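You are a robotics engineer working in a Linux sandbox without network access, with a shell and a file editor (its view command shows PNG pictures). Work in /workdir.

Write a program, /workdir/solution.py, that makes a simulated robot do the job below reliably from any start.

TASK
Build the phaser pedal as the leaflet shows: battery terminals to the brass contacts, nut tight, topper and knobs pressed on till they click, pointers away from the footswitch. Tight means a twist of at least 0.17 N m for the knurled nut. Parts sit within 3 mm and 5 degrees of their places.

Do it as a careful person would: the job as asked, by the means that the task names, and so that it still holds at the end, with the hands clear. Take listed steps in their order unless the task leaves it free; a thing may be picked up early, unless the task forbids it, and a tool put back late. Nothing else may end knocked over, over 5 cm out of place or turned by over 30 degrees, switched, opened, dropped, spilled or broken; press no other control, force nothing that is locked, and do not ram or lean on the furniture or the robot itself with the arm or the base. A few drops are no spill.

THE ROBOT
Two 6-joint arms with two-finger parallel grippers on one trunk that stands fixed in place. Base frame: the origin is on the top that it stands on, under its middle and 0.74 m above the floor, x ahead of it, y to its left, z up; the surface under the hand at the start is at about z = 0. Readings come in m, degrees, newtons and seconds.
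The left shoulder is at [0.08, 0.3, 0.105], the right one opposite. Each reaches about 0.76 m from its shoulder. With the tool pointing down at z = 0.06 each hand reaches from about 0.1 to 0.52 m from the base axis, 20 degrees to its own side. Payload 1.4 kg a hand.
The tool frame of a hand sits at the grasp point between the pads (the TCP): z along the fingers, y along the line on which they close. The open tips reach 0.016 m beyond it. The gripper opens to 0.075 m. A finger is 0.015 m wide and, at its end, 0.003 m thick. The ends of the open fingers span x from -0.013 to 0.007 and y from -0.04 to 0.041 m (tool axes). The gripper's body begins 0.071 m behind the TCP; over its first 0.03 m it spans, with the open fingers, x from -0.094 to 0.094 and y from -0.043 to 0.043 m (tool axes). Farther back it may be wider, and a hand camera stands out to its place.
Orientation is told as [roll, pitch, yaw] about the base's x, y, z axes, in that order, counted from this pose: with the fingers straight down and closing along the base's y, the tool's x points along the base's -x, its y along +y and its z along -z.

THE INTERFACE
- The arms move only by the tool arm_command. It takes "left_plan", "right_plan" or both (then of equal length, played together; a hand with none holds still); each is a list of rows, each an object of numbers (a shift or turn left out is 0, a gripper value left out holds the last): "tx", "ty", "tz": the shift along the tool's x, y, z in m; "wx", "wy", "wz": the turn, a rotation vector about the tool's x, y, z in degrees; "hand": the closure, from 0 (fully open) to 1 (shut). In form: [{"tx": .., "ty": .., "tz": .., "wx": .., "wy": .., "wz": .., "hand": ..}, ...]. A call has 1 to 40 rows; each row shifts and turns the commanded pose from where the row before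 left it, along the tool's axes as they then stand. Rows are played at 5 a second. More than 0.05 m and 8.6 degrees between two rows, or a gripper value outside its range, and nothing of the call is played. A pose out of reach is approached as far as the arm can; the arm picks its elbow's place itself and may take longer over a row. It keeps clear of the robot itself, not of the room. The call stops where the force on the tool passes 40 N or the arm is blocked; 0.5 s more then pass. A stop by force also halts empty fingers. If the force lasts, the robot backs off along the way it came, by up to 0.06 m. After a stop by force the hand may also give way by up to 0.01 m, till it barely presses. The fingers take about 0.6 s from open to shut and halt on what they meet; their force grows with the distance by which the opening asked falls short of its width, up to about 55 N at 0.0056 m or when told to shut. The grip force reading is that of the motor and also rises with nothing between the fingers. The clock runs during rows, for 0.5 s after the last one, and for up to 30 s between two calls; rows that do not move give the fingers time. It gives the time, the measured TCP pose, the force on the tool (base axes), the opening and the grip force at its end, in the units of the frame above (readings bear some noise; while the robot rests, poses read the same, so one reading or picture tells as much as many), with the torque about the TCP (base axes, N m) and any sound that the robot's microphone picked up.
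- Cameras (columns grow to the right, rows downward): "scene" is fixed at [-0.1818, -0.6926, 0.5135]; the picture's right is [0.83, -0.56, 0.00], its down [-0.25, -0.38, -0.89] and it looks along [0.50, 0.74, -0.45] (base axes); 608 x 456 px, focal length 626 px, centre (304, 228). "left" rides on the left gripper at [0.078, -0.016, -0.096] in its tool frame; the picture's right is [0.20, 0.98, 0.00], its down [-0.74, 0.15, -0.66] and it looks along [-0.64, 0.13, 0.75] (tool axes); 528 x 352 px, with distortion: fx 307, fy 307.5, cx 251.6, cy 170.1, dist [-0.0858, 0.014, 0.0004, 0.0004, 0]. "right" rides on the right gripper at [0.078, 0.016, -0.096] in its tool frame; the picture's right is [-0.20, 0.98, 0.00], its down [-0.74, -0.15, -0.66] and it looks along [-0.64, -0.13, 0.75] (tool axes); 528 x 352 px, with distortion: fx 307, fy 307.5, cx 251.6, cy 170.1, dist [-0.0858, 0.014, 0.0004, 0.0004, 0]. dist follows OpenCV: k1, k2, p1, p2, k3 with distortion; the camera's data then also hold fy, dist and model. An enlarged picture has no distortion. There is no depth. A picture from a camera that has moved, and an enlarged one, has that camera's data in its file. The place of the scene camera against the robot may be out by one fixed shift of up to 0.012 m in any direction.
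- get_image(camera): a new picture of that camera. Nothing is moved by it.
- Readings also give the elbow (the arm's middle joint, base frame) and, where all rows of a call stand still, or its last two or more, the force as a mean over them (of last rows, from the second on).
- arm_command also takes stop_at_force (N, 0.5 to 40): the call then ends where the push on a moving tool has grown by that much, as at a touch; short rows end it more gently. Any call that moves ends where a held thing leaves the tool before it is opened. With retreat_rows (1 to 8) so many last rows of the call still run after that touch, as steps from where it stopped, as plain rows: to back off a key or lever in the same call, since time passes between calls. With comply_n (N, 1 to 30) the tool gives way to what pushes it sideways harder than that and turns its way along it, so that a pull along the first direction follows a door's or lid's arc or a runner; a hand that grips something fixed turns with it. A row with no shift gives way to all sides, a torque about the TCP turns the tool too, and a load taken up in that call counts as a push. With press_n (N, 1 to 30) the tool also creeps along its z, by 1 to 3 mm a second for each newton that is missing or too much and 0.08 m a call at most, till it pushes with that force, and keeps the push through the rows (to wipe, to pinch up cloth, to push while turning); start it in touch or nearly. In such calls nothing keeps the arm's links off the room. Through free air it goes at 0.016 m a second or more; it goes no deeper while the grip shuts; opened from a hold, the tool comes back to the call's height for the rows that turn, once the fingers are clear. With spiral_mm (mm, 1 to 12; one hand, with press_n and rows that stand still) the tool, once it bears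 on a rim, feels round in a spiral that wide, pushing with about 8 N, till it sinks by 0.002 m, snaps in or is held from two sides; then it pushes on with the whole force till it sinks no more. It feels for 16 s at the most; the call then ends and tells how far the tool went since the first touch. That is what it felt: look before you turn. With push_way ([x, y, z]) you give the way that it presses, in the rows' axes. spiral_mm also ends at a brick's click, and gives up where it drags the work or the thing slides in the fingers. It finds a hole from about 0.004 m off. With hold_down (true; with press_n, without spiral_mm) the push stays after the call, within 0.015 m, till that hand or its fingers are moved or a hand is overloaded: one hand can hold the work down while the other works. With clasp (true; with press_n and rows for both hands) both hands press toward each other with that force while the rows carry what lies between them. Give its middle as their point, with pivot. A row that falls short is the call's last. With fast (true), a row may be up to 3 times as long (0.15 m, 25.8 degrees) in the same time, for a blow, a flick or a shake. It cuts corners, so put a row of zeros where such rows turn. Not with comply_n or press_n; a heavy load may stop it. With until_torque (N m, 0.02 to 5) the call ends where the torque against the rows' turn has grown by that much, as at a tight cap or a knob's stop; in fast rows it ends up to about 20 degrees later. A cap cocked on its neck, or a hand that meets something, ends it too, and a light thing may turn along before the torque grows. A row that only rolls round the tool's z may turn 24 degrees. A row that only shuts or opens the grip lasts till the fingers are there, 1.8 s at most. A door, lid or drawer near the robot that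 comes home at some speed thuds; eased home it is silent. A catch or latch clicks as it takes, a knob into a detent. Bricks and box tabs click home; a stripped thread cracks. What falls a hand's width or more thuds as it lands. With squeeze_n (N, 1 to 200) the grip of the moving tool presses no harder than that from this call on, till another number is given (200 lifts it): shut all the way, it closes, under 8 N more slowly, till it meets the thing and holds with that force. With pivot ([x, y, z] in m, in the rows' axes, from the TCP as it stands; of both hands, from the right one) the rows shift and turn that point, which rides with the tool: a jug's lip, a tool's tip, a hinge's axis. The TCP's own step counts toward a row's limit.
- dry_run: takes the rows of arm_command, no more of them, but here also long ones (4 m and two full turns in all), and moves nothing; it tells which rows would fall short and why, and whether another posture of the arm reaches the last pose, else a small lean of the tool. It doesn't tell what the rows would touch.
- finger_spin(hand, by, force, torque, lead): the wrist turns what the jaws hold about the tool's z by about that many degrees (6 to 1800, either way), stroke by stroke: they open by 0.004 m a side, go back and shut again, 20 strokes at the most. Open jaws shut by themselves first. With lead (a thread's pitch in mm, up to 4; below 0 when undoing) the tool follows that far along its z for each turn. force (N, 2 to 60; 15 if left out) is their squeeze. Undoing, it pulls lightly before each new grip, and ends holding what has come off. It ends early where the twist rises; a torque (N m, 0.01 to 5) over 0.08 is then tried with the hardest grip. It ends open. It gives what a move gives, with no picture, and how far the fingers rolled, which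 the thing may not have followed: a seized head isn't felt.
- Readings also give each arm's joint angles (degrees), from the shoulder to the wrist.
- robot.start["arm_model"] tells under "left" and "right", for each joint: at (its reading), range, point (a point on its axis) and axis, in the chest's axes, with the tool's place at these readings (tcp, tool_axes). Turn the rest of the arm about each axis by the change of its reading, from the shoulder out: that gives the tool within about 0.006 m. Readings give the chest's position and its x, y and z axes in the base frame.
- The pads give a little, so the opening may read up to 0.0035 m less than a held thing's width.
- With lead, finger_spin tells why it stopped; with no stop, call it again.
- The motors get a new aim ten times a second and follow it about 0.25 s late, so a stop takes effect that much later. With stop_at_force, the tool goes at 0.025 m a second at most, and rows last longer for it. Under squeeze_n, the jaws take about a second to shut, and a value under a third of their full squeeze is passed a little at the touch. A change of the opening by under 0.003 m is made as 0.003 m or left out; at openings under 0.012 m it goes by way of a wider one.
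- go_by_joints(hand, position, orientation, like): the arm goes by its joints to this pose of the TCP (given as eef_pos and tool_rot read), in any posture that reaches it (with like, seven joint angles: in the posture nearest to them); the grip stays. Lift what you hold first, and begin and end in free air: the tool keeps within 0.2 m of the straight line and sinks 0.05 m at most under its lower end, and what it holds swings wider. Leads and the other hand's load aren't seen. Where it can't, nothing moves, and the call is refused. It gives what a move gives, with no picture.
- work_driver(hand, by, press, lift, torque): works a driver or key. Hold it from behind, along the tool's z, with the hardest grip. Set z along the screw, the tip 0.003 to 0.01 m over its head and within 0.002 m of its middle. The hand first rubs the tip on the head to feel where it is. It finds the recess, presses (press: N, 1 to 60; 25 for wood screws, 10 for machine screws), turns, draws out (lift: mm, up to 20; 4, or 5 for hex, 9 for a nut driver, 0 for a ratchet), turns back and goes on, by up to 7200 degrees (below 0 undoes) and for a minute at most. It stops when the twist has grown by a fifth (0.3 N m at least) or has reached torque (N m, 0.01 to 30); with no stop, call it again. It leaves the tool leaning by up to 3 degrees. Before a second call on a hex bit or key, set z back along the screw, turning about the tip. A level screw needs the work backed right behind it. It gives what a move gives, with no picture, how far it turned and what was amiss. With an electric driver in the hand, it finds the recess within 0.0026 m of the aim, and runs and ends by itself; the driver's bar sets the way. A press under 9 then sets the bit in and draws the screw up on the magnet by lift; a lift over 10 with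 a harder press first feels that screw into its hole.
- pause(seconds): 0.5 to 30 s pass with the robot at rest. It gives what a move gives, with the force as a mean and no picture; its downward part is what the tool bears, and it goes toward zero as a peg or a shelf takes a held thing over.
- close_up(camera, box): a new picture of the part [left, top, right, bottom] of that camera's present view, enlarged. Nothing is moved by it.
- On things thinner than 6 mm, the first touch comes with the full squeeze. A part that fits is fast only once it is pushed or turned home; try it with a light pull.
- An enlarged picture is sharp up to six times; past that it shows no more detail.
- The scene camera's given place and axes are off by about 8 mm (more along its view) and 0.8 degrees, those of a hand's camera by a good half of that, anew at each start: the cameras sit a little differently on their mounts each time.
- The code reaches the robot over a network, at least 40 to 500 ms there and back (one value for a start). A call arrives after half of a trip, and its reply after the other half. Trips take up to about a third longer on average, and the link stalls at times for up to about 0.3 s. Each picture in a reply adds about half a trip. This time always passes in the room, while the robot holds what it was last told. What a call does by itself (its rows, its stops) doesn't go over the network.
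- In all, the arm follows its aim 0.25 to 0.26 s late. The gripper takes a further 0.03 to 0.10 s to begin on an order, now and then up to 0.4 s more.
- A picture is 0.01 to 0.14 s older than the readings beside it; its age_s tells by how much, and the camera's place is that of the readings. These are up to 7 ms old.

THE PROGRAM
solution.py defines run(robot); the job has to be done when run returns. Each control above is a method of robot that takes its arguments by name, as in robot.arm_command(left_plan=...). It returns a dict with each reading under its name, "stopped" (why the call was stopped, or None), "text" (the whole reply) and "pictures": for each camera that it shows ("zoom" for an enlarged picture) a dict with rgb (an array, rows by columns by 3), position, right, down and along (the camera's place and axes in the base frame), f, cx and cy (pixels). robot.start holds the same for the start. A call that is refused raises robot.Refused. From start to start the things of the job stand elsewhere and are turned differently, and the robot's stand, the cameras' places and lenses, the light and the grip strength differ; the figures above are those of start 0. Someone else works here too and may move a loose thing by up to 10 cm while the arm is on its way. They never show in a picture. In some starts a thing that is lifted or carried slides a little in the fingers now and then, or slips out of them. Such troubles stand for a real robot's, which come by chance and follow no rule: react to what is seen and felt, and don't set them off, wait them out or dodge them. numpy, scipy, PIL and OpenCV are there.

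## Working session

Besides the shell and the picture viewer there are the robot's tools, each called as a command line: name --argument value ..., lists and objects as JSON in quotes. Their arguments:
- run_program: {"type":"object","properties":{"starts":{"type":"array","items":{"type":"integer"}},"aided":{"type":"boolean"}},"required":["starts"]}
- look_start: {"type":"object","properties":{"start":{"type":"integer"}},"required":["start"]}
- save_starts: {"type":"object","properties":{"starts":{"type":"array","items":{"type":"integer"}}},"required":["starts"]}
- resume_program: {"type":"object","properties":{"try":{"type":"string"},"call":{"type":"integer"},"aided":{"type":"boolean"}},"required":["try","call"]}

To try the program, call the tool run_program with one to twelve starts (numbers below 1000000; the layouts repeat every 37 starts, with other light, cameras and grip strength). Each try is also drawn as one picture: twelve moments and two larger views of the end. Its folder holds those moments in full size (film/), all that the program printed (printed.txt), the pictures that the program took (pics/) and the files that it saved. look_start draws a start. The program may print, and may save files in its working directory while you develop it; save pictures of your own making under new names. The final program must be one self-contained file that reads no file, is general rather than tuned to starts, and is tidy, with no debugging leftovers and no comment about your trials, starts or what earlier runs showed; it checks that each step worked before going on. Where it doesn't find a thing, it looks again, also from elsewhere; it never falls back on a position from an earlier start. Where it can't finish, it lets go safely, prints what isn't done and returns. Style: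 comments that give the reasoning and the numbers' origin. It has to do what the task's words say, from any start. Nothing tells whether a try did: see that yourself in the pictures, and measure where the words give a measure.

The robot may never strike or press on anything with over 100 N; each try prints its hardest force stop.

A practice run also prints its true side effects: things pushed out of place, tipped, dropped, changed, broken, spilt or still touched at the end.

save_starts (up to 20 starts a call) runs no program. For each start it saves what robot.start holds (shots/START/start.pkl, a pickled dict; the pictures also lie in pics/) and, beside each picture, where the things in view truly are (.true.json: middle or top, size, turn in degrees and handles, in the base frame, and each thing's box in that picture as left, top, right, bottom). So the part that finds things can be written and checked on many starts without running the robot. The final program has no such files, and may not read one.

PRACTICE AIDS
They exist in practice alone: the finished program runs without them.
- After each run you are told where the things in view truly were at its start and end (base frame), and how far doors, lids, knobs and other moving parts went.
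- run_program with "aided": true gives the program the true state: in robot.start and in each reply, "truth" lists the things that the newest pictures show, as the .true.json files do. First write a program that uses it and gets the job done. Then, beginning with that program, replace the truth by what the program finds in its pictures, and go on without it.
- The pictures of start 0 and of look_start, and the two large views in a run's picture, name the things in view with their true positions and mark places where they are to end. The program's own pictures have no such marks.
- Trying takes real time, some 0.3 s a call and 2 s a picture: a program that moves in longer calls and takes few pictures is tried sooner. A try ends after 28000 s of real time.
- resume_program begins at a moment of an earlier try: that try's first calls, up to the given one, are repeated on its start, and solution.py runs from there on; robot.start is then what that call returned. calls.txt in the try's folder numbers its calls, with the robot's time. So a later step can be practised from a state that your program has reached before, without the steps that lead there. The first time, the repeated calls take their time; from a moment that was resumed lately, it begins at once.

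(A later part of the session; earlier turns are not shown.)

```bash
cd /workdir; cat src/c_belief.py src/d_parts.py
```

```text
from a_geom import *


# ---------------------------------------------------------------------------------------------
# What is believed about the arms, the cameras and the things: one Kalman filter for all of it.
# Since the errors are tied together, a part's place as seen from a hand is known much better
# than the place of either, and every picture also calibrates the arm that took it.
# ---------------------------------------------------------------------------------------------

class Belief:
    def __init__(self):
        self.cov = np.zeros((0, 0))
        self.owners = []

    def claim(self, spread, correct):
        """Adds six unknowns with these standard deviations; correct(step) applies a change to them."""
        slot = slice(len(self.cov), len(self.cov) + 6)
        self.cov = np.pad(self.cov, (0, 6))
        self.owners.append((slot, correct))
        self.fade(slot, 0, spread)
        return slot

    def fade(self, slot, kept, spread):
        """Keeps a share of what is known of six unknowns and adds fresh doubt."""
        self.cov[slot] *= kept
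        self.cov[:, slot] *= kept
        self.cov[slot, slot] += np.diag(np.square(spread))

    def learn(self, rates, sureness, miss):
        """Takes in a fitted pose. miss() is the step still wanting to it, sureness the fit's information."""
        tied = self.cov @ rates.T
        doubt = rates @ tied
        for _ in range(3):      # repeated, because turns of a few degrees are not quite linear
            step = tied @ np.linalg.solve(doubt + 1e-9 * np.eye(len(doubt)), miss())
            for slot, correct in self.owners:
                correct(step[slot])
        self.cov -= tied @ np.linalg.solve(np.eye(len(doubt)) + sureness @ doubt, sureness) @ tied.T
        self.cov = (self.cov + self.cov.T) / 2


def lever(arm):
    """How a step of a body shows at a point that lies by arm from its origin."""
    out = np.eye(6)
    out[:3, 3:] = np.radians(np.cross(np.eye(3), arm)).T
    return out


class Uncertain:
    """Something with a pose(), and with rates() that tell how this changes with each unknown of the belief."""

    def rates_from(self, other):
        """The rates of its pose as another sees it."""
        return self.rates() - lever(self.pose()[:3, 3] - other.pose()[:3, 3]) @ other.rates()

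    def doubt_from(self, other):
        rates = self.rates_from(other)
        return rates @ self.belief.cov @ rates.T


class Frame(Uncertain):
    """Something that stands free or rides on a parent."""

    def __init__(self, belief, parent, local, spread):
        self.belief, self.parent, self.local = belief, parent, local
        self.slot = belief.claim(spread, self.correct)

    def correct(self, step):
        self.local = nudge(self.local, step)

    def pose(self):
        return self.local if self.parent is None else self.parent.pose() @ self.local

    def rates(self):
        if self.parent is None:
            out = np.zeros((6, len(self.belief.cov)))
            out[:, self.slot] = np.eye(6)
            return out
        on = self.parent.pose()
        out = lever(on[:3, :3] @ self.local[:3, 3]) @ self.parent.rates()
        out[:, self.slot] += np.kron(np.eye(2), on[:3, :3])
        return out

    def put(self, parent, local, spread):
        """Starts afresh from a new pose."""
        self.parent, self.local = parent, local
        self.belief.fade(self.slot, 0, spread)

    def hand_to(self, parent, spread):
        """Stays where it is, give or take the spread, but rides on another parent from now on."""
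        before, now = self.rates(), self.pose()
        self.parent, self.local = parent, now if parent is None else inv(parent.pose()) @ now
        after = self.rates()
        own = after[:, self.slot].copy()
        after[:, self.slot] = 0
        change = np.eye(len(self.belief.cov))
        change[self.slot] = own.T @ (before - after)
        self.belief.cov = change @ self.belief.cov @ change.T
        self.loosen(spread)

    def loosen(self, spread):
        self.belief.fade(self.slot, 1, spread)

    def pin(self, axes, miss, spread):
        """Takes in that on these of its six axes the pose is off by miss, give or take the spread."""
        doubt = self.belief.cov[self.slot, self.slot][np.ix_(axes, axes)]
        noise = np.diag(np.square(spread))
        goal = doubt @ np.linalg.solve(doubt + noise, miss)
        start = self.local
        rates = np.eye(len(self.belief.cov))[self.slot][axes]
        self.belief.learn(rates, np.linalg.inv(noise), lambda: goal - gap(self.local, start)[axes])
from a_geom import *


# ---------------------------------------------------------------------------------------------
# The kit. Sizes are measured from enlarged pictures of the parts. Each part's origin is the
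# middle of its underside; x runs from the footswitch to the knobs and y to the left of that.
# ---------------------------------------------------------------------------------------------

PLATE = 5.5                                     # the base plate's top, on which jacks, battery and shell stand
JACK_SEATS = [(28.0, -14.2), (28.0, 14.2)]
BATTERY_SEAT = (-19.0, 0.0)
STANDOFFS, STANDOFF_TOP, PIN_TOP = (3.0, 60.0), 25.6, 32.5
BOARD_X = 31.5
FOOTSWITCH_X, BUSHING_TOP, PLUNGER_TOP = -49.0, 57.3, 66.0
POTS = [(19.0, 0.0), (46.0, 14.0), (46.0, -14.0)]      # MIX, SPEED, DEPTH
SHAFT_TOP = 59.6
SHELL_HEIGHT = 42.0


def add_pocket(shape, x, y, half_x, half_y, top, wall=2.06, bevel=1.12):
    outer = [rect(x - half_x, x + half_x, y - half_y, y + half_y, z) for z in (PLATE, top)]
    inner = [rect(x - half_x + wall, x + half_x - wall, y - half_y + wall, y + half_y - wall, z)
             for z in (PLATE, top - bevel)]
    for outline, weight in zip(outer + inner, (0.7, 1, 0.5, 1)):
        shape.loop(outline, weight)
    for k in range(4):
        shape.solid(*[outline[[k, (k + 1) % 4]] for outline in outer + inner])


def base_shape():
    shape = Shape()
    shape.box(-74.8, 74.8, -31.8, 31.8, 0, PLATE, (0.3, 0, 1))
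    for x, y in JACK_SEATS:
        add_pocket(shape, x, y, 10.33, 11.34, 10.47)
    add_pocket(shape, *BATTERY_SEAT, 15.53, 25.58, 11.44)
    for side in (-1, 1):
        x = BATTERY_SEAT[0] + side * 6.53
        shape.box(x - 3, x + 3, -24.9, -23.9, 11, 17.4, (0, 1, 1))
        for y in (-22.5, 22.5):
            x = side * 65.5
            shape.box(x - 3.07, x + 3.07, y - 3.07, y + 3.07, PLATE, 19.4)
            shape.prism(rect(x - 3.07, x + 3.07, y - 3.07, y + 3.07, 19.4),
                        rect(x - 1.1, x + 1.1, y - 1.1, y + 1.1, 21.5), (0, 0.5, 0.5))
    for x in STANDOFFS:
        shape.prism(ring(x, 0, PLATE, 4.18, 6), ring(x, 0, 24.3, 4.18, 6))
        shape.solid(ring(x, 0, 24.3, 4.18, 6), ring(x, 0, STANDOFF_TOP, 3.3, 6))
        shape.post(x, 0, STANDOFF_TOP, PIN_TOP - 1.5, 1.83, (0, 1, 0))
    x = FOOTSWITCH_X
    shape.box(x - 8.27, x + 8.27, -8.67, 8.67, PLATE, 42.5)
    shape.post(x, 0, 42.5, 55.4, 5.97, (1, 1, 0.5))
    shape.solid(ring(x, 0, 55.4, 5.97), ring(x, 0, BUSHING_TOP, 4.9))
    shape.post(x, 0, BUSHING_TOP, 64.1, 4.0, (0.5, 1, 0.5))
    shape.prism(ring(x, 0, 64.1, 4.0), ring(x, 0, 65.4, 3.03), (0, 0, 1))
    return shape


def jack_shape():
    shape, nose = Shape(), Shape()
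    shape.box(-8, 8, -9, 9, 0, 19.5)
    nose.post(0, 0, 0, 8.7, 5)
    nose.loop(ring(0, 0, 8.7, 3))
    return shape.add(nose, pose((0, -9, 10.2), roll=90))


def battery_shape():
    shape = Shape()
    shape.box(-12.8, 12.8, -21.1, 22.5, 0, 16.3)
    shape.loop([[-12.8, -11.4, 0], [-12.8, -11.4, 16.3], [12.8, -11.4, 16.3], [12.8, -11.4, 0]], closed=False)
    return shape


def board_shape():
    shape = Shape()
    shape.box(-34, 34, -23, 23, 0, 1.6, (0.5, 0, 1))
    for x in STANDOFFS:
        shape.loop(ring(x - BOARD_X, 0, 1.6, 2.69, 16))
    for x, y in POTS:
        x -= BOARD_X
        shape.post(x, y, 1.6, 9.8, 7.8)
        shape.prism(ring(x, y, 9.8, 7.8), ring(x, y, 11.2, 6.83), (0, 0, 0.7))
        shape.post(x, y, 11.2, 22.3, 4.23)
        shape.post(x, y, 22.3, 33, 3, (0.5, 1, 0.5))
        shape.prism(ring(x, y, 33, 3), ring(x, y, 34, 2), (0, 0, 0.7))
    shape.box(-27.1, -9.3, 12.1, 19.9, 1.6, 5.6)
    return shape


def shell_shape():
    shape = Shape()
    shape.box(-72, 72, -29.1, 29.1, 0, SHELL_HEIGHT)
    shape.loop(ring(FOOTSWITCH_X, 0, SHELL_HEIGHT, 6.57))
    for x, y in POTS:
        shape.loop(ring(x, y, SHELL_HEIGHT, 4.96))
    for y in (-29.1, 29.1):
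        shape.loop([[21.6, y, 0], [21.6, y, 17.3], [34.3, y, 17.3], [34.3, y, 0]], closed=False)
    return shape


def nut_shape():
    shape = Shape()
    shape.prism(ring(0, 0, 0, 12.63, 12), ring(0, 0, 9, 12.63, 12), (1, 0.3, 1))
    shape.loop(ring(0, 0, 9, 6.38))
    return shape


def topper_shape():
    shape = Shape()
    shape.post(0, 0, 0, 12, 10)
    shape.solid(ring(0, 0, 12, 10), ring(0, 0, 13.5, 6))
    return shape


def knob_shape():
    shape = Shape()
    shape.post(0, 0, 0, 16, 8)
    shape.prism(ring(0, 0, 16, 8), ring(0, 0, 17, 7), (0, 0, 0.7))
    shape.loop(rect(0.85, 7.5, -1, 1, 17.1), 2)
    return shape


def gripper_shape(opening):
    return shaped_gripper(round(float(opening), 1))


@lru_cache(maxsize=16)
def shaped_gripper(opening):
    """The two fingers, which flare away from the camera, and the body behind them (tool axes)."""
    levels = [rect(-3.4, 7.6, -0.45, 1.54, 16), rect(-27.6, 8.0, 0.37, 6.42, -12.9),
              rect(-45.4, 9.4, 1.0, 14.76, -35), rect(-59.8, 9.5, 1.48, 21.29, -52)]
    finger, shape = Shape(), Shape()
    for k in range(3):
        finger.prism(levels[k], levels[k + 1], (k == 0, 1, 0))
    finger.solid(levels[3], rect(-94, 12, 1.5, 26, -71))
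    for side in (-1, 1):
        shape.add(finger, np.diag([1, side, 1, 1]) @ pose((0, opening / 2, 0)))
    shape.solid(rect(-94, 20, -43, 43, -71), rect(-94, 20, -43, 43, -160))
    return shape


@dataclass
class Kind:
    """What is known beforehand of one kind of part."""
    shape: Shape
    colour: tuple           # log red/green, log blue/green and log green, as Picture.log has them
    mark: tuple             # a point at which that colour shows
    patch: float            # about how wide the colour is there
    dark: tuple = ()        # a point that is darker than that colour, and tells which way round it is
    period: float = 360     # the turn after which it looks the same; 0 where it is round
    pointer: int = 0        # 1 where it has a light pointer, -1 where a dark one
    tray: float = 6.0       # the height of its underside on its tray
    width: float = 0.0      # across the faces by which it is held
    hold: tuple = ()        # where the fingertips go
    turns: tuple = (0, 180)     # the headings with which a hand can hold it
    squeeze: float = 25.0   # newtons
    entry: float = 0.0      # how far above its seat it first meets the pedal
    play: float = 0.5       # how far off it may be there


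BASE = Kind(base_shape(), (-0.26, 0.46, 4.3), (FOOTSWITCH_X, 0, 25), 18, tray=1.5)
JACK = Kind(jack_shape(), (0.07, -0.09, 4.15), (0, 0, 15), 16,
            width=16, hold=(0, 0, 9), turns=(-90, 90), entry=5.0, play=0.4)
BATTERY = Kind(battery_shape(), (0.39, -0.84, 4.9), (0, 5, 12), 26, dark=(0, -16, 16.5),
               width=44.2, hold=(0, 0.7, 11), entry=6.0, play=0.5)
BOARD = Kind(board_shape(), (-0.38, -0.43, 4.6), (0, 0, 1.6), 46, tray=15.0,
             width=46, hold=(15, 0, -3.5), entry=PIN_TOP - STANDOFF_TOP, play=0.7)
SHELL = Kind(shell_shape(), (0.32, 0.47, 4.25), (0, 0, 36), 80, dark=(FOOTSWITCH_X, 0, SHELL_HEIGHT),
             width=58.2, hold=(0, 0, 16), entry=23.0, play=0.7)
NUT = Kind(nut_shape(), (0.30, -0.68, 4.3), (0, 0, 7), 22, period=30,
           width=24.4, hold=(0, 0, 1.8), turns=range(-165, 180, 30), squeeze=50, entry=19.0, play=0.8)
TOPPER = Kind(topper_shape(), (0.24, -1.15, 5.05), (0, 0, 12), 18, period=0,
              width=20, hold=(0, 0, 3), turns=range(-165, 181, 15), squeeze=50, entry=9.0, play=0.5)
KNOB = dict(shape=knob_shape(), mark=(0, 0, 17), patch=14, period=0, width=16, hold=(0, 0, 5),
            turns=range(-165, 181, 15), squeeze=50, entry=10.0, play=0.5)
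BLACK_KNOB = Kind(colour=(0.07, -0.10, 4.05), pointer=1, **KNOB)
CREAM_KNOB = Kind(colour=(0.12, -0.22, 5.15), pointer=-1, **KNOB)
RED_KNOB = Kind(colour=(0.98, -0.15, 4.15), pointer=1, **KNOB)
```

```bash
cd /workdir; cat src/e_arm.py
```

```text
from b_edges import *
from c_belief import *


# ---------------------------------------------------------------------------------------------
# The arms.
# ---------------------------------------------------------------------------------------------

class Trouble(Exception):
    """A step could not be done."""


def camera_pose(data):
    out = pose(1000 * np.array(data["position"]))
    out[:3, :3] = Rotation.from_matrix(np.c_[data["right"], data["down"], data["along"]]).as_matrix()
    return out


WIDEST = 75.0       # the gripper's opening
TIP = 16.0          # how far the fingertips reach beyond the TCP


class Arm(Uncertain):
    """One arm. Its true pose is its reading, corrected by six joint offsets and by the momentary slack."""

    JOINTS = [0, 1, 3, 4, 5, 6]     # the third of the seven readings is not a joint
    # Friction lets each joint rest about this far (degrees) behind its aim, either way.
    PLAY = np.array([0.13, 0.25, 0.25, 0.22, 0.20, 0.15])
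    # The joints act as springs of 80 and 10 N m a radian: their lag against the force read under a steady push.
    STIFFNESS = np.radians([80, 80, 80, 10, 10, 10])
    # What constant offsets leave unexplained: backlash and bending, which change as the arm moves.
    SLACK = np.array([0.9, 0.9, 0.9, 0.25, 0.25, 0.25])

    def __init__(self, robot, belief, side):
        self.robot, self.belief, self.side = robot, belief, side
        self.sign = 1 if side == "left" else -1
        start = robot.start
        model, chest = start["arm_model"][side], 1000 * np.array(start["chest position"])
        self.zero = np.array(model["at"])[self.JOINTS]
        self.range = np.array(model["range"])[self.JOINTS]
        self.points = chest + 1000 * np.array(model["point"])[self.JOINTS]
        axes = np.array(model["axis"])[self.JOINTS]
        self.axes = axes / np.linalg.norm(axes, axis=1, keepdims=True)
        self.home = pose(chest + 1000 * np.array(model["tcp"]))
        self.home[:3, :3] = Rotation.from_matrix(np.array(model["tool_axes"]).T).as_matrix()

        # The tool is said to lie 2 to 6 degrees from its reading: about 2 degrees a joint.
        self.offsets, self.slack = np.zeros(6), np.zeros(6)
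        self.offset_slot = belief.claim(np.full(6, 2.0), self.correct_offsets)
        self.slack_slot = belief.claim(self.SLACK, self.correct_slack)
        self.q = self.zero
        self.take(start)
        self.aim = self.q
        self.load = None

        self.lens = start["pictures"][side]
        self.told_mount = inv(self.chain(self.q)[0]) @ camera_pose(self.lens)
        self.camera = Frame(belief, self, self.told_mount, [6, 6, 6, 0.6, 0.6, 0.6])

    def correct_offsets(self, step):
        self.offsets = self.offsets + step

    def correct_slack(self, step):
        self.slack = self.slack + step

    def chain(self, q):
        """The tool's pose at these joint angles, and how it moves per degree of each joint."""
        link, points, axes = np.eye(4), [], []
        for point, axis, angle in zip(self.points, self.axes, np.radians(q - self.zero)):
            points.append(apply(link, point))
            axes.append(link[:3, :3] @ axis)
            turn = np.eye(4)
            turn[:3, :3] = cv2.Rodrigues(axis * angle)[0]
            turn[:3, 3] = point - turn[:3, :3] @ point
            link = link @ turn
        tool = link @ self.home
        return tool, np.c_[np.radians(np.cross(axes, tool[:3, 3] - points)), axes].T

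    def solve(self, tool, q):
        """The joint angles near q that give this pose, and how far they miss it."""
        for _ in range(40):
            now, rates = self.chain(q)
            miss = gap(tool, now)
            if norm(miss) < 1e-3:
                break
            step = np.linalg.solve(rates.T @ rates + 1e-3 * np.eye(6), rates.T @ miss)
            q = q + step * min(1, 20 / np.abs(step).max())
        return wrap(q), norm(miss)

    def pose(self):
        return nudge(self.chain(self.q + self.offsets)[0], self.slack)

    def rates(self):
        out = np.zeros((6, len(self.belief.cov)))
        out[:, self.offset_slot] = self.chain(self.q + self.offsets)[1]
        out[:, self.slack_slot] = np.eye(6)
        return out

    def joints_for(self, tool):
        """The joint readings at which the tool truly has this pose; None where it is out of reach."""
        # The search starts from the rest posture, swung toward the goal with the wrist rolled to suit.
        way = tool[:2, 3] - self.points[0, :2]
        swing = np.degrees(np.arctan2(way[1], way[0]))
        guess = np.r_[swing, self.zero[1:5], wrap(swing - yaw_of(tool))]
        q, miss = self.solve(nudge(tool, -self.slack), guess)
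        q = q - self.offsets
        inside = np.all((q > self.range[:, 0] + 1.5) & (q < self.range[:, 1] - 1.5))
        return q if miss < 0.1 and inside else None

    def reaches(self, *tools):
        return all(self.joints_for(tool) is not None for tool in tools)

    def take(self, reply):
        """Takes in the readings. The farther the arm has moved, the less holds of its slack."""
        roll, pitch, yaw = reply[self.side + "_tool_rot"]
        q = self.solve(hand_pose(1000 * np.array(reply[self.side + "_eef_pos"]), yaw, pitch, roll),
                       np.array(reply[self.side + "_joint angles"])[self.JOINTS])[0]
        kept = np.exp(-(4 + np.abs(q - self.q).sum()) / 150)    # the 4 stands for the reading's own noise
        self.slack = self.slack * kept
        self.belief.fade(self.slack_slot, kept, self.SLACK * np.sqrt(1 - kept ** 2))
        self.q = q
        self.opening = 1000 * reply[self.side + "_gripper_width"]
        self.push, self.twist = reply[self.side + "_force"][2], reply[self.side + "_moment"][2]

    def span(self):
        """The true gap between the fingers; on a load the pads give, and it reads less."""
        return self.opening if self.load is None else max(self.opening, self.load.kind.width)

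    def box_round(self, points, margin):
        """The box of the camera's view that holds these points with a margin (mm) round them."""
        lens, size = self.lens, np.array(self.lens["rgb"].shape[1::-1])
        local = apply(inv(self.camera.pose()), points)
        if local[:, 2].min() < 30:
            return None
        flat = np.clip(local[:, :2] / local[:, 2:], -1.3, 1.3)
        flat = flat * (1 + lens["dist"][0] * (flat ** 2).sum(1, keepdims=True))
        pixels = lens["f"] * flat + (lens["cx"], lens["cy"])
        wanted = np.ptp(pixels, axis=0) + 2 * margin * lens["f"] / local[:, 2].mean()
        half = size / 2 * np.clip((wanted / size).max(), 1 / 5.5, 1)       # sharp up to six times
        middle = np.clip((pixels.min(0) + pixels.max(0)) / 2, half, size - half)
        return np.r_[middle - half, middle + half]

    def picture(self, box=None):
        """The hand camera's view, or a box of it, without distortion."""
        height, width = self.lens["rgb"].shape[:2]
        box = [0, 0, width, height] if box is None else [int(round(v)) for v in box]
        return Picture(self.robot.close_up(camera=self.side, box=box)["pictures"]["zoom"], self.camera)

    def play(self, path, opening=None, **options):
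        """Plays one row for each set of joint aims. Rows count from the last aim, not from where the arm is."""
        rows, last = [], self.chain(self.aim)[0]
        for q in path:
            now = self.chain(q)[0]
            step = inv(last) @ now
            turn = Rotation.from_matrix(step[:3, :3]).as_rotvec(degrees=True)
            rows.append(dict(zip(("tx", "ty", "tz", "wx", "wy", "wz"), map(float, np.r_[step[:3, 3] / 1000, turn]))))
            last = now
        if opening is not None:
            rows[0]["hand"] = float(np.clip(1 - opening / WIDEST, 0, 1))
        reply = self.robot.arm_command(**{self.side + "_plan": rows}, **options)
        self.take(reply)
        self.aim = self.q if reply["stopped"] else path[-1]
        return reply

    def run(self, path, opening=None, **options):
        """Plays a path of any length and comes to rest."""
        path = path + path[-1:]
        for first in range(0, len(path), 40):
            reply = self.play(path[first:first + 40], opening, **options)
            if reply["stopped"]:
                break
        return reply

    def stay(self, rows=1, opening=None, **options):
        return self.play([self.aim] * rows, opening, **options)

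    def route(self, tools, pace):
        """Joint aims, one a row, through these true poses at no more than pace (mm a row)."""
        path, begin, last, lag = [], self.pose(), self.q, self.aim - self.q
        for tool in tools:
            end = self.joints_for(tool)
            if end is None:
                raise Trouble(f"the {self.side} hand cannot reach {tool[:3, 3].round()}")
            step = gap(tool, begin)
            # The aim leads each joint by its play, in the direction in which that joint has to go.
            moving = np.clip((end - last) / 0.15, -1, 1)
            lead = self.PLAY * moving + np.clip(lag, -self.PLAY, self.PLAY) * (1 - np.abs(moving))
            # A row may turn by 8.6 degrees; the eased middle of a leg is 1.3 times as fast as its mean.
            rates = np.array([self.chain(q)[1] @ (end + lead - last - lag) for q in np.linspace(last, end, 5)])
            shift, turn = np.linalg.norm(rates.reshape(-1, 2, 3), axis=2).max(0)
            count = max(2, int(np.ceil(1.3 * max(shift / pace, turn / 7.8))))
            share = np.cumsum(np.minimum(np.sin(np.pi * (np.arange(count) + 0.5) / count), 0.7))
            for part in share / share[-1]:
                q = last + part * (end - last)
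                # The TCP lies 44 mm off the wrist's axis; it keeps to a straight line, except in a wide swing.
                if norm(step[3:]) < 15 or norm(step[:3]) < 30:
                    midway = self.chain(q + self.offsets)[0]
                    midway[:3, 3] = begin[:3, 3] + part * step[:3] - self.slack[:3]
                    q = self.solve(midway, q + self.offsets)[0] - self.offsets
                path.append(q + lag + (lead - lag) * part)
            begin, last, lag = tool, end, lead
        return path

    def go(self, *tools, pace=35.0, opening=None, **options):
        """Moves through these true poses in free air."""
        reply = self.run(self.route(tools, pace), opening, **options)
        # More lag than friction explains is sag under a load; the next move makes up for it.
        self.aim = self.q + np.clip(self.aim - self.q, -1.5 * self.PLAY, 1.5 * self.PLAY)
        return reply

    def bearing(self, q, force):
        """How far beyond q the joints must aim for the tool to push straight down, without leaning or sliding."""
        return -force * np.degrees(self.chain(q + self.offsets)[1][2]) / 1000 / self.STIFFNESS

    def press(self, tool, force, pace=5.0, **options):
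        """Moves the aim at pace (mm a row) to where the tool would push that hard at this true pose."""
        q = self.joints_for(tool)
        if q is None:
            raise Trouble(f"the {self.side} hand cannot reach {tool[:3, 3].round()}")
        return self.ease(q + self.bearing(q, force), pace, **options)

    def ease(self, aim, pace, **options):
        way = norm(gap(self.chain(aim)[0], self.chain(self.aim)[0]))
        return self.run(list(np.linspace(self.aim, aim, 2 + int(way / pace)))[1:], **options)

    def relax(self, opening=None):
        """Takes the push off, and only then opens the fingers."""
        if np.any(np.abs(self.aim - self.q) > 2 * self.PLAY):
            self.ease(self.q, 8.0)
        return self.stay(1, opening)

    def roll(self, begin, by, twirl, force=0.0, **options):
        """Turns the tool about its own axis from the true pose begin, at twirl degrees a row, pushing with a force."""
        count = int(np.ceil(abs(by) / twirl)) + 1
        share = np.cumsum(np.r_[0, 0.5, np.ones(count - 2), 0.5])
        aims = [self.joints_for(begin @ pose(yaw=turn)) for turn in by * share / share[-1]]
        if any(q is None for q in aims):
            raise Trouble(f"the {self.side} hand cannot turn that far")
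        lead = self.PLAY * np.clip(np.gradient(aims, axis=0) / 0.05, -1, 1)
        path = np.array([q + ahead + self.bearing(q, force) for q, ahead in zip(aims, lead)])
        # What differs at the outset is made up over the first rows.
        path += np.outer(np.maximum(1 - np.arange(len(path)) / min(4, count), 0), self.aim - path[0])
        return self.run(list(path[1:]), fast=twirl > 8, **options)
```

```bash
cd /workdir; cat src/f_eyes.py
```

```text
from d_parts import *
from e_arm import *


# ---------------------------------------------------------------------------------------------
# Seeing: a shape is slid over a picture till it locks on, then fitted in all six freedoms.
# ---------------------------------------------------------------------------------------------

def pixel_rates(picture, camera, at, points):
    """How these points of a thing move in the picture (N x 2 x 6) with each step of its pose."""
    arms = points @ at[:3, :3].T
    local = apply(inv(camera), arms + at[:3, 3])
    slope = np.stack([camera[:3, k] - local[:, k, None] / local[:, 2:] * camera[:3, 2] for k in (0, 1)], 1)
    slope *= picture.f / local[:, 2, None, None]
    return np.concatenate([slope, np.radians(np.cross(arms[:, None], slope))], 2)


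class Sighting:
    """One thing in one picture, expected at a pose with a doubt (6 x 6) as the camera sees it."""

    def __init__(self, picture, shape, expected, doubt, screens):
        self.picture, self.shape, self.screens = picture, shape, screens
        self.camera = picture.camera.pose()
        self.expected, self.doubt, self.at = expected, doubt + 1e-6 * np.eye(6), expected
        self.rough, self.match, self.length, self.whole = -1.0, 0.0, 0.0, 1.0

    def outline(self, spacing=4.0):
        return Outline(self.picture, self.camera, self.shape, self.at, self.screens, spacing)

    def surprise(self):
        step = gap(self.at, self.expected)
        return step @ np.linalg.solve(self.doubt, step)

    def lock(self, most=40):
        """Tries all likely shifts in the picture, for a few likely changes of size and turn."""
        outline = self.outline(5.0)
        if len(outline.points) < 8:
            return self
        some = slice(None, None, 1 + len(outline.points) // 160)
        pixels, weights, normals = outline.pixels[some], outline.weights[some], outline.normals[some]
        rates = pixel_rates(self.picture, self.camera, self.at, outline.points[some])
        shift = rates.mean(0)
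        shift_doubt = shift @ self.doubt @ shift.T
        to_step = self.doubt @ shift.T @ np.linalg.inv(shift_doubt)

        # The ways in which the outline may still change once its shift is given, largest first.
        values, vectors = np.linalg.eigh(self.doubt - to_step @ shift @ self.doubt)
        root = vectors * np.sqrt(np.maximum(values, 0))
        across = np.einsum("nk,nkj->nj", normals, rates) @ root
        _, sizes, ways = np.linalg.svd(across / np.sqrt(len(across)), full_matrices=False)
        # The edge maps forgive 2 pixels, so changes are tried 3 pixels apart.
        grids = [np.arange(-n, n + 1) * 3 / max(size, 1e-6) for size in sizes[:3] for n in [min(int(0.9 * size), 5)]]
        changes = np.stack(np.meshgrid(*grids), -1).reshape(-1, 3)
        changes = changes[np.argsort((changes ** 2).sum(1))[:most]]

        here = shift @ gap(self.at, self.expected)
        reach = np.clip(np.ceil(3.5 * np.sqrt(np.diag(shift_doubt)) / 2), 2, MARGIN).astype(int)
        shifts = 2.0 * np.stack(np.meshgrid(*[np.arange(-n, n + 1) for n in reach]), -1)
        unlikely = np.einsum("...i,ij,...j", shifts + here, np.linalg.inv(shift_doubt), shifts + here)
        maps = self.picture.edge_maps()
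        turns = np.round(np.arctan2(normals[:, 1], normals[:, 0]) / np.pi * 8).astype(int) % 8
        best, share = -np.inf, min(1.0, 2 * outline.length(self.picture) / outline.whole) ** 0.5
        for change in changes:
            step = root @ ways[:3].T @ change
            corners = np.clip(np.round((pixels + rates @ step - 0.5) / 2), 0, self.picture.size // 2 - 1)
            score = np.zeros(unlikely.shape, np.float32)
            for (u, v), turn, weight in zip(corners.astype(int) + MARGIN - reach, turns, weights / weights.sum()):
                score += np.float32(weight) * maps[turn, v:v + len(score), u:u + score.shape[1]]
            # A tenth more of the outline on edges outweighs a pose that is three deviations off.
            score = score * share - (unlikely + change @ change) / 90
            spot = np.unravel_index(score.argmax(), score.shape)
            if score[spot] > best:
                best, best_step = score[spot], step + to_step @ shifts[spot]
        self.rough, self.at = float(best), nudge(self.at, best_step)
        return self

    def fit(self, spreads=(2.5, 1.5, 1.0)):
        """Draws the outline onto the nearest edges, heeding nearer ones (pixels) each round."""
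        picture, firmness = self.picture, np.linalg.inv(self.doubt)
        for spread in spreads:
            outline = self.outline()
            if len(outline.points) < 8:
                self.match = self.length = 0.0
                return self
            scale = outline.depth / picture.f       # millimetres a pixel
            spread = np.maximum(spread, 0.15 / scale)
            outline.find_edges(picture, int(np.ceil(2.5 * spread.max())))
            # An edge is good to a third of a pixel and a tenth of a millimetre, and errs alike along 5 mm.
            worth = np.minimum(4 * scale / 5, 1) / (0.35 ** 2 + (0.1 / scale) ** 2)
            for _ in range(4):
                miss, weight = outline.match(picture.project(self.camera, apply(self.at, outline.points))[0], spread)
                rates = np.einsum("nk,nkj->nj", outline.normals,
                                  pixel_rates(picture, self.camera, self.at, outline.points))
                self.sureness = rates.T @ (rates * (weight * worth)[:, None])
                pull = rates.T @ (weight * worth * miss) + firmness @ gap(self.expected, self.at)
                self.at = nudge(self.at, np.linalg.solve(self.sureness + firmness, pull))
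        self.match = weight.sum() / outline.weights.sum()       # the share of the outline that lies on edges
        self.length, self.whole = outline.length(picture), outline.whole
        return self


class Thing(Frame):
    """A part of the kit. It rides on nothing, on a hand or on the pedal's base."""

    def __init__(self, belief, name, kind, arm=None, on=None, seat=None):
        super().__init__(belief, None, np.eye(4), np.ones(6))
        self.name, self.kind, self.arm = name, kind, arm
        self.on, self.seat = on, seat       # the part that takes it, and its pose there
        self.found = self.done = False

    def goal(self):
        return self.on.pose() @ self.seat

    def corners(self):
        return apply(self.pose(), self.kind.shape.corners())

    def miss(self):
        """The step from its seat to where it is, in the axes of the part that takes it."""
        return gap(inv(self.on.pose()) @ self.pose(), self.seat)

    def stand(self, at, spread, turn_spread):
        """Starts afresh, upright at about this place and heading: on its tray, or perhaps on the table."""
        self.put(None, pose((*at[:2, 3], self.kind.tray), yaw_of(at)),
                 [spread, spread, 0.3 if self.kind is BASE else self.kind.tray / 2, 0.15, 0.15, turn_spread])


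def likeness(logs, colour):
    """From 0 to 1, how like a colour these are. The spreads cover colour casts, and shadows in brightness."""
    values = np.stack([logs[..., 0] - logs[..., 1], logs[..., 2] - logs[..., 1], logs[..., 1]], -1)
    return np.exp(-0.5 * (((values - colour) / (0.13, 0.17, 0.45)) ** 2).sum(-1)).astype(np.float32)


class Eyes:
    """Finds things in the hand cameras' pictures and keeps the belief up to date with them."""

    GOOD_MATCH = 0.58       # a right fit has 0.7 to 0.85 of its outline on edges, a wrong one 0.2 to 0.5

    def __init__(self, belief, arms, things):
        self.belief, self.arms, self.things = belief, arms, things

    def screens(self, thing):
        """All that may hide a thing. The fingers are taken a little larger, as their shape is known less well."""
        return [(gripper_shape(arm.span()), arm.pose(), 0.8) for arm in self.arms] + \
               [(other.kind.shape, other.pose(), 0.15) for other in self.things if other.found and other is not thing]

    def learn(self, frame, camera, sighting, trust=1.0):
        """Hands a fit to the belief. A distance that is told from a size is no better than that size: 0.1 mm."""
        ray = sighting.at[:3, 3] - sighting.camera[:3, 3]
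        flaws = np.diag([0.03, 0.03, 0.03, 0.1, 0.1, 0.1]) ** 2
        flaws[:3, :3] += np.outer(ray, ray) * (0.001 + 0.1 / np.ptp(sighting.shape.corners(), axis=0).max()) ** 2
        firmness = np.linalg.inv(sighting.doubt)
        soften = trust * np.linalg.inv(np.eye(6) + sighting.sureness @ flaws)
        pull = (sighting.sureness + firmness) @ gap(sighting.at, sighting.expected)
        sureness = soften @ sighting.sureness
        seen = inv(sighting.camera) @ nudge(sighting.expected, np.linalg.solve(sureness + firmness, soften @ pull))
        self.belief.learn(frame.rates_from(camera), sureness, lambda: gap(camera.pose() @ seen, frame.pose()))

    def see_fingers(self, arm, picture):
        """The empty fingers show how the camera sits on its hand."""
        sighting = Sighting(picture, gripper_shape(arm.opening), arm.pose(), arm.doubt_from(arm.camera), [])
        if sighting.lock().fit().match > self.GOOD_MATCH:
            self.learn(arm, arm.camera, sighting, trust=0.1)
        trace(f"   fingers {arm.side} {sighting.match:.2f} s{sighting.surprise():.0f} {gap(arm.camera.local, arm.told_mount)}")  #DEV

    def see(self, picture, thing, moved=None):
        """Whether the picture shows a thing where it is believed to be, or within the spread moved of that.
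        None where too little of that place is in view to tell."""
        doubt = thing.doubt_from(picture.camera) + (0 if moved is None else np.diag(np.square(moved)))
        sighting = Sighting(picture, thing.kind.shape, thing.pose(), doubt, self.screens(thing))
        outline = sighting.outline()
        # A small piece will do to follow a thing, but could lock on to something else from farther off.
        vague = np.sqrt(np.trace(doubt[:3, :3])) > 5
        if outline.length(picture) < max(30, (0.4 if vague else 0.08) * outline.whole):
            return None
        if vague:
            sighting.lock()
        sighting.lock().fit()
        good = sighting.match > self.GOOD_MATCH and sighting.surprise() < 60
        trace(f"   see {thing.name} {picture.camera.parent.side[0]}{picture.number} {sighting.rough:.2f}/{sighting.match:.2f} s{sighting.surprise():.0f} len {sighting.length:.0f} d{gap(sighting.at, sighting.expected)}{'' if good else ' FAILED'}", picture, sighting)  #DEV
        if good:
            if moved is not None:
                thing.loosen(moved)
            self.learn(thing, picture.camera, sighting)
        return good

    def follow(self, picture, thing):
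        """As see, but allows for a thing that has been shoved, or has slid in the fingers."""
        seen = self.see(picture, thing)
        if seen is False:
            seen = bool(self.see(picture, thing, [5, 5, 0, 0, 0, 4] if thing.parent is None else [3, 3, 3, 5, 5, 5]))
        return seen

    def look(self, arm, *things, round_about=None):
        """Takes a picture, enlarged on some points or else on the first thing, and follows the things in it."""
        if round_about is None:
            round_about = things[0].corners()
        margin = 6 + 2 * np.sqrt(np.trace(things[0].doubt_from(arm.camera)[:3, :3]))
        picture = arm.picture(arm.box_round(round_about, margin))
        return [self.follow(picture, thing) for thing in things]

    def spots(self, picture, thing, screens):
        """The places, likeliest first, where the picture has a patch of a thing's colour within the arms' reach."""
        kind, camera = thing.kind, picture.camera.pose()
        height = kind.tray + kind.mark[2]
        pixels = np.stack(np.meshgrid(*[np.arange(0, n, 2) for n in picture.size]), -1)
        rays = np.dstack([(pixels - picture.centre) / picture.f, np.ones(pixels.shape[:2])]) @ camera[:3, :3].T
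        depth = (height - camera[2, 3]) / np.minimum(rays[..., 2], -1e-3)
        places = camera[:3, 3] + rays * depth[..., None]
        free = (places[..., 0] > 80) & (places[..., 0] < 480) & (np.abs(places[..., 1]) < 430)
        for shape, at, _ in screens[:len(self.arms)]:
            free[free] = ~shape.hides(apply(inv(at), camera[:3, 3]), apply(inv(at), places[free]), 1.0)
        if not free.any():
            return
        like = likeness(picture.log[::2, ::2], kind.colour) * free
        wide = kind.patch * picture.f / np.median(depth[free]) / 2
        score = cv2.GaussianBlur(like, (0, 0), wide / 4) - 0.7 * cv2.GaussianBlur(like, (0, 0), wide)
        # Round things are quick to try, and a cream knob on its pale tray stands out little.
        for _ in range(6 if kind.period else 25):
            spot = np.unravel_index(score.argmax(), score.shape)
            if score[spot] < 0.07:
                return
            cv2.circle(score, spot[::-1], int(wide), 0, -1)
            if not any(other.found and other is not thing and norm(other.pose()[:2, 3] - places[spot][:2]) < 12
                       for other in self.things):
                yield places[spot]

    def pointer_turn(self, picture, kind, sighting):
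        """By how much a knob's pointer is turned from its fitted pose; None where no such pointer shows."""
        points = np.stack([ring(0, 0, 17, radius, 120) for radius in (2.5, 3.5, 4.5, 5.5)])
        light = sample(picture.log, picture.project(sighting.camera, apply(sighting.at, points))[0])[..., 1].mean(0)
        contrast = kind.pointer * (light - np.median(light))
        if contrast.max() < 0.2 or contrast.max() < -1.5 * contrast.min():
            return None
        weights = np.maximum(contrast - contrast.max() / 2, 0)
        return np.degrees(np.angle(weights @ np.exp(2j * np.pi * np.arange(120) / 120)))

    def coloured(self, picture, kind, sighting):
        """Whether a fitted thing has its colour over a fair share, and its dark place in view."""
        def logs(middle, reach):
            points = np.stack(np.meshgrid(*np.linspace(np.subtract(middle, reach), np.add(middle, reach), 5).T), -1)
            return sample(picture.log, picture.project(sighting.camera, apply(sighting.at, points.reshape(-1, 3)))[0])

        patch = logs(kind.mark, kind.patch / 3)
        if kind.dark:
            place = apply(sighting.at, [kind.dark])
            for shape, at, _ in sighting.screens:
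                if shape.hides(apply(inv(at), sighting.camera[:3, 3]), apply(inv(at), place), 2.0)[0]:
                    return False
            if np.median(logs(kind.dark, 2)[:, 0]) > np.median(patch[:, 0]) - 0.35:
                return False
        return np.quantile(likeness(patch, kind.colour), 0.75) > 0.25

    def guesses(self, picture, thing):
        """Fits of a thing, standing upright and turned any way, at the spots of its colour; the best first."""
        kind, screens, fits = thing.kind, self.screens(thing), []
        for place in self.spots(picture, thing, screens):
            tries = []
            for turn in np.arange(0, kind.period, 12) if kind.period else [0]:
                at = pose(place, turn) @ pose(-np.array(kind.mark))
                thing.stand(at, kind.patch / 3, 4)
                doubt = thing.doubt_from(picture.camera)
                tries.append(Sighting(picture, kind.shape, thing.pose(), doubt, screens).lock(most=9))
            # A part that is nearly alike when turned gives several peaks; each of them gets a fit.
            rough = np.array([sighting.rough for sighting in tries])
            fits += [tries[k] for k in np.nonzero(rough >= np.maximum(np.roll(rough, 1), np.roll(rough, -1)))[0]]
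        good = []
        for sighting in sorted(fits, key=lambda s: -s.rough)[:7]:
            sighting.lock().fit()
            turn = self.pointer_turn(picture, kind, sighting) if kind.pointer else 0
            if turn:
                sighting.at = sighting.expected = sighting.at @ pose(yaw=turn)
                sighting.fit()
            trace(f"     try {thing.name} {sighting.rough:.2f}/{sighting.match:.2f} {sighting.length / sighting.whole:.2f} {turn} {self.coloured(picture, kind, sighting)} {sighting.at[:3, 3]} {yaw_of(sighting.at):.0f}", level=2)  #DEV
            if (sighting.match > self.GOOD_MATCH and sighting.length > 0.7 * sighting.whole and turn is not None
                    and self.coloured(picture, kind, sighting)):
                good.append(sighting)
        return sorted(good, key=lambda s: -s.match - s.rough)

    def search(self, arm, picture, thing):
        """Looks for a thing anywhere in a picture. What seems to be it is made sure of in an enlargement."""
        thing.found, tried = False, []
        for guess in self.guesses(picture, thing):
            if len(tried) > 1 or any(norm(guess.at[:2, 3] - place) < 15 for place in tried):
                continue
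            tried.append(guess.at[:2, 3])
            near = arm.picture(arm.box_round(apply(guess.at, thing.kind.shape.corners()), 12))
            for best in self.guesses(near, thing)[:1]:
                if best.match > self.GOOD_MATCH + 0.05 and best.rough > 0.25:
                    best.at = best.at @ pose(yaw=wrap(yaw_of(best.at), thing.kind.period or 360) - yaw_of(best.at))
                    thing.stand(best.at, 50, 10)
                    best.expected, best.doubt = thing.pose(), thing.doubt_from(arm.camera)
                    self.learn(thing, arm.camera, best.fit((1.5, 1.0)))
                    trace(f"   found {thing.name} {arm.side[0]}{near.number} {best.rough:.2f}/{best.match:.2f} at {thing.pose()[:3, 3]} {yaw_of(thing.pose()):.1f}", near, best)  #DEV
                    thing.found = True
                    return True
        return False
```

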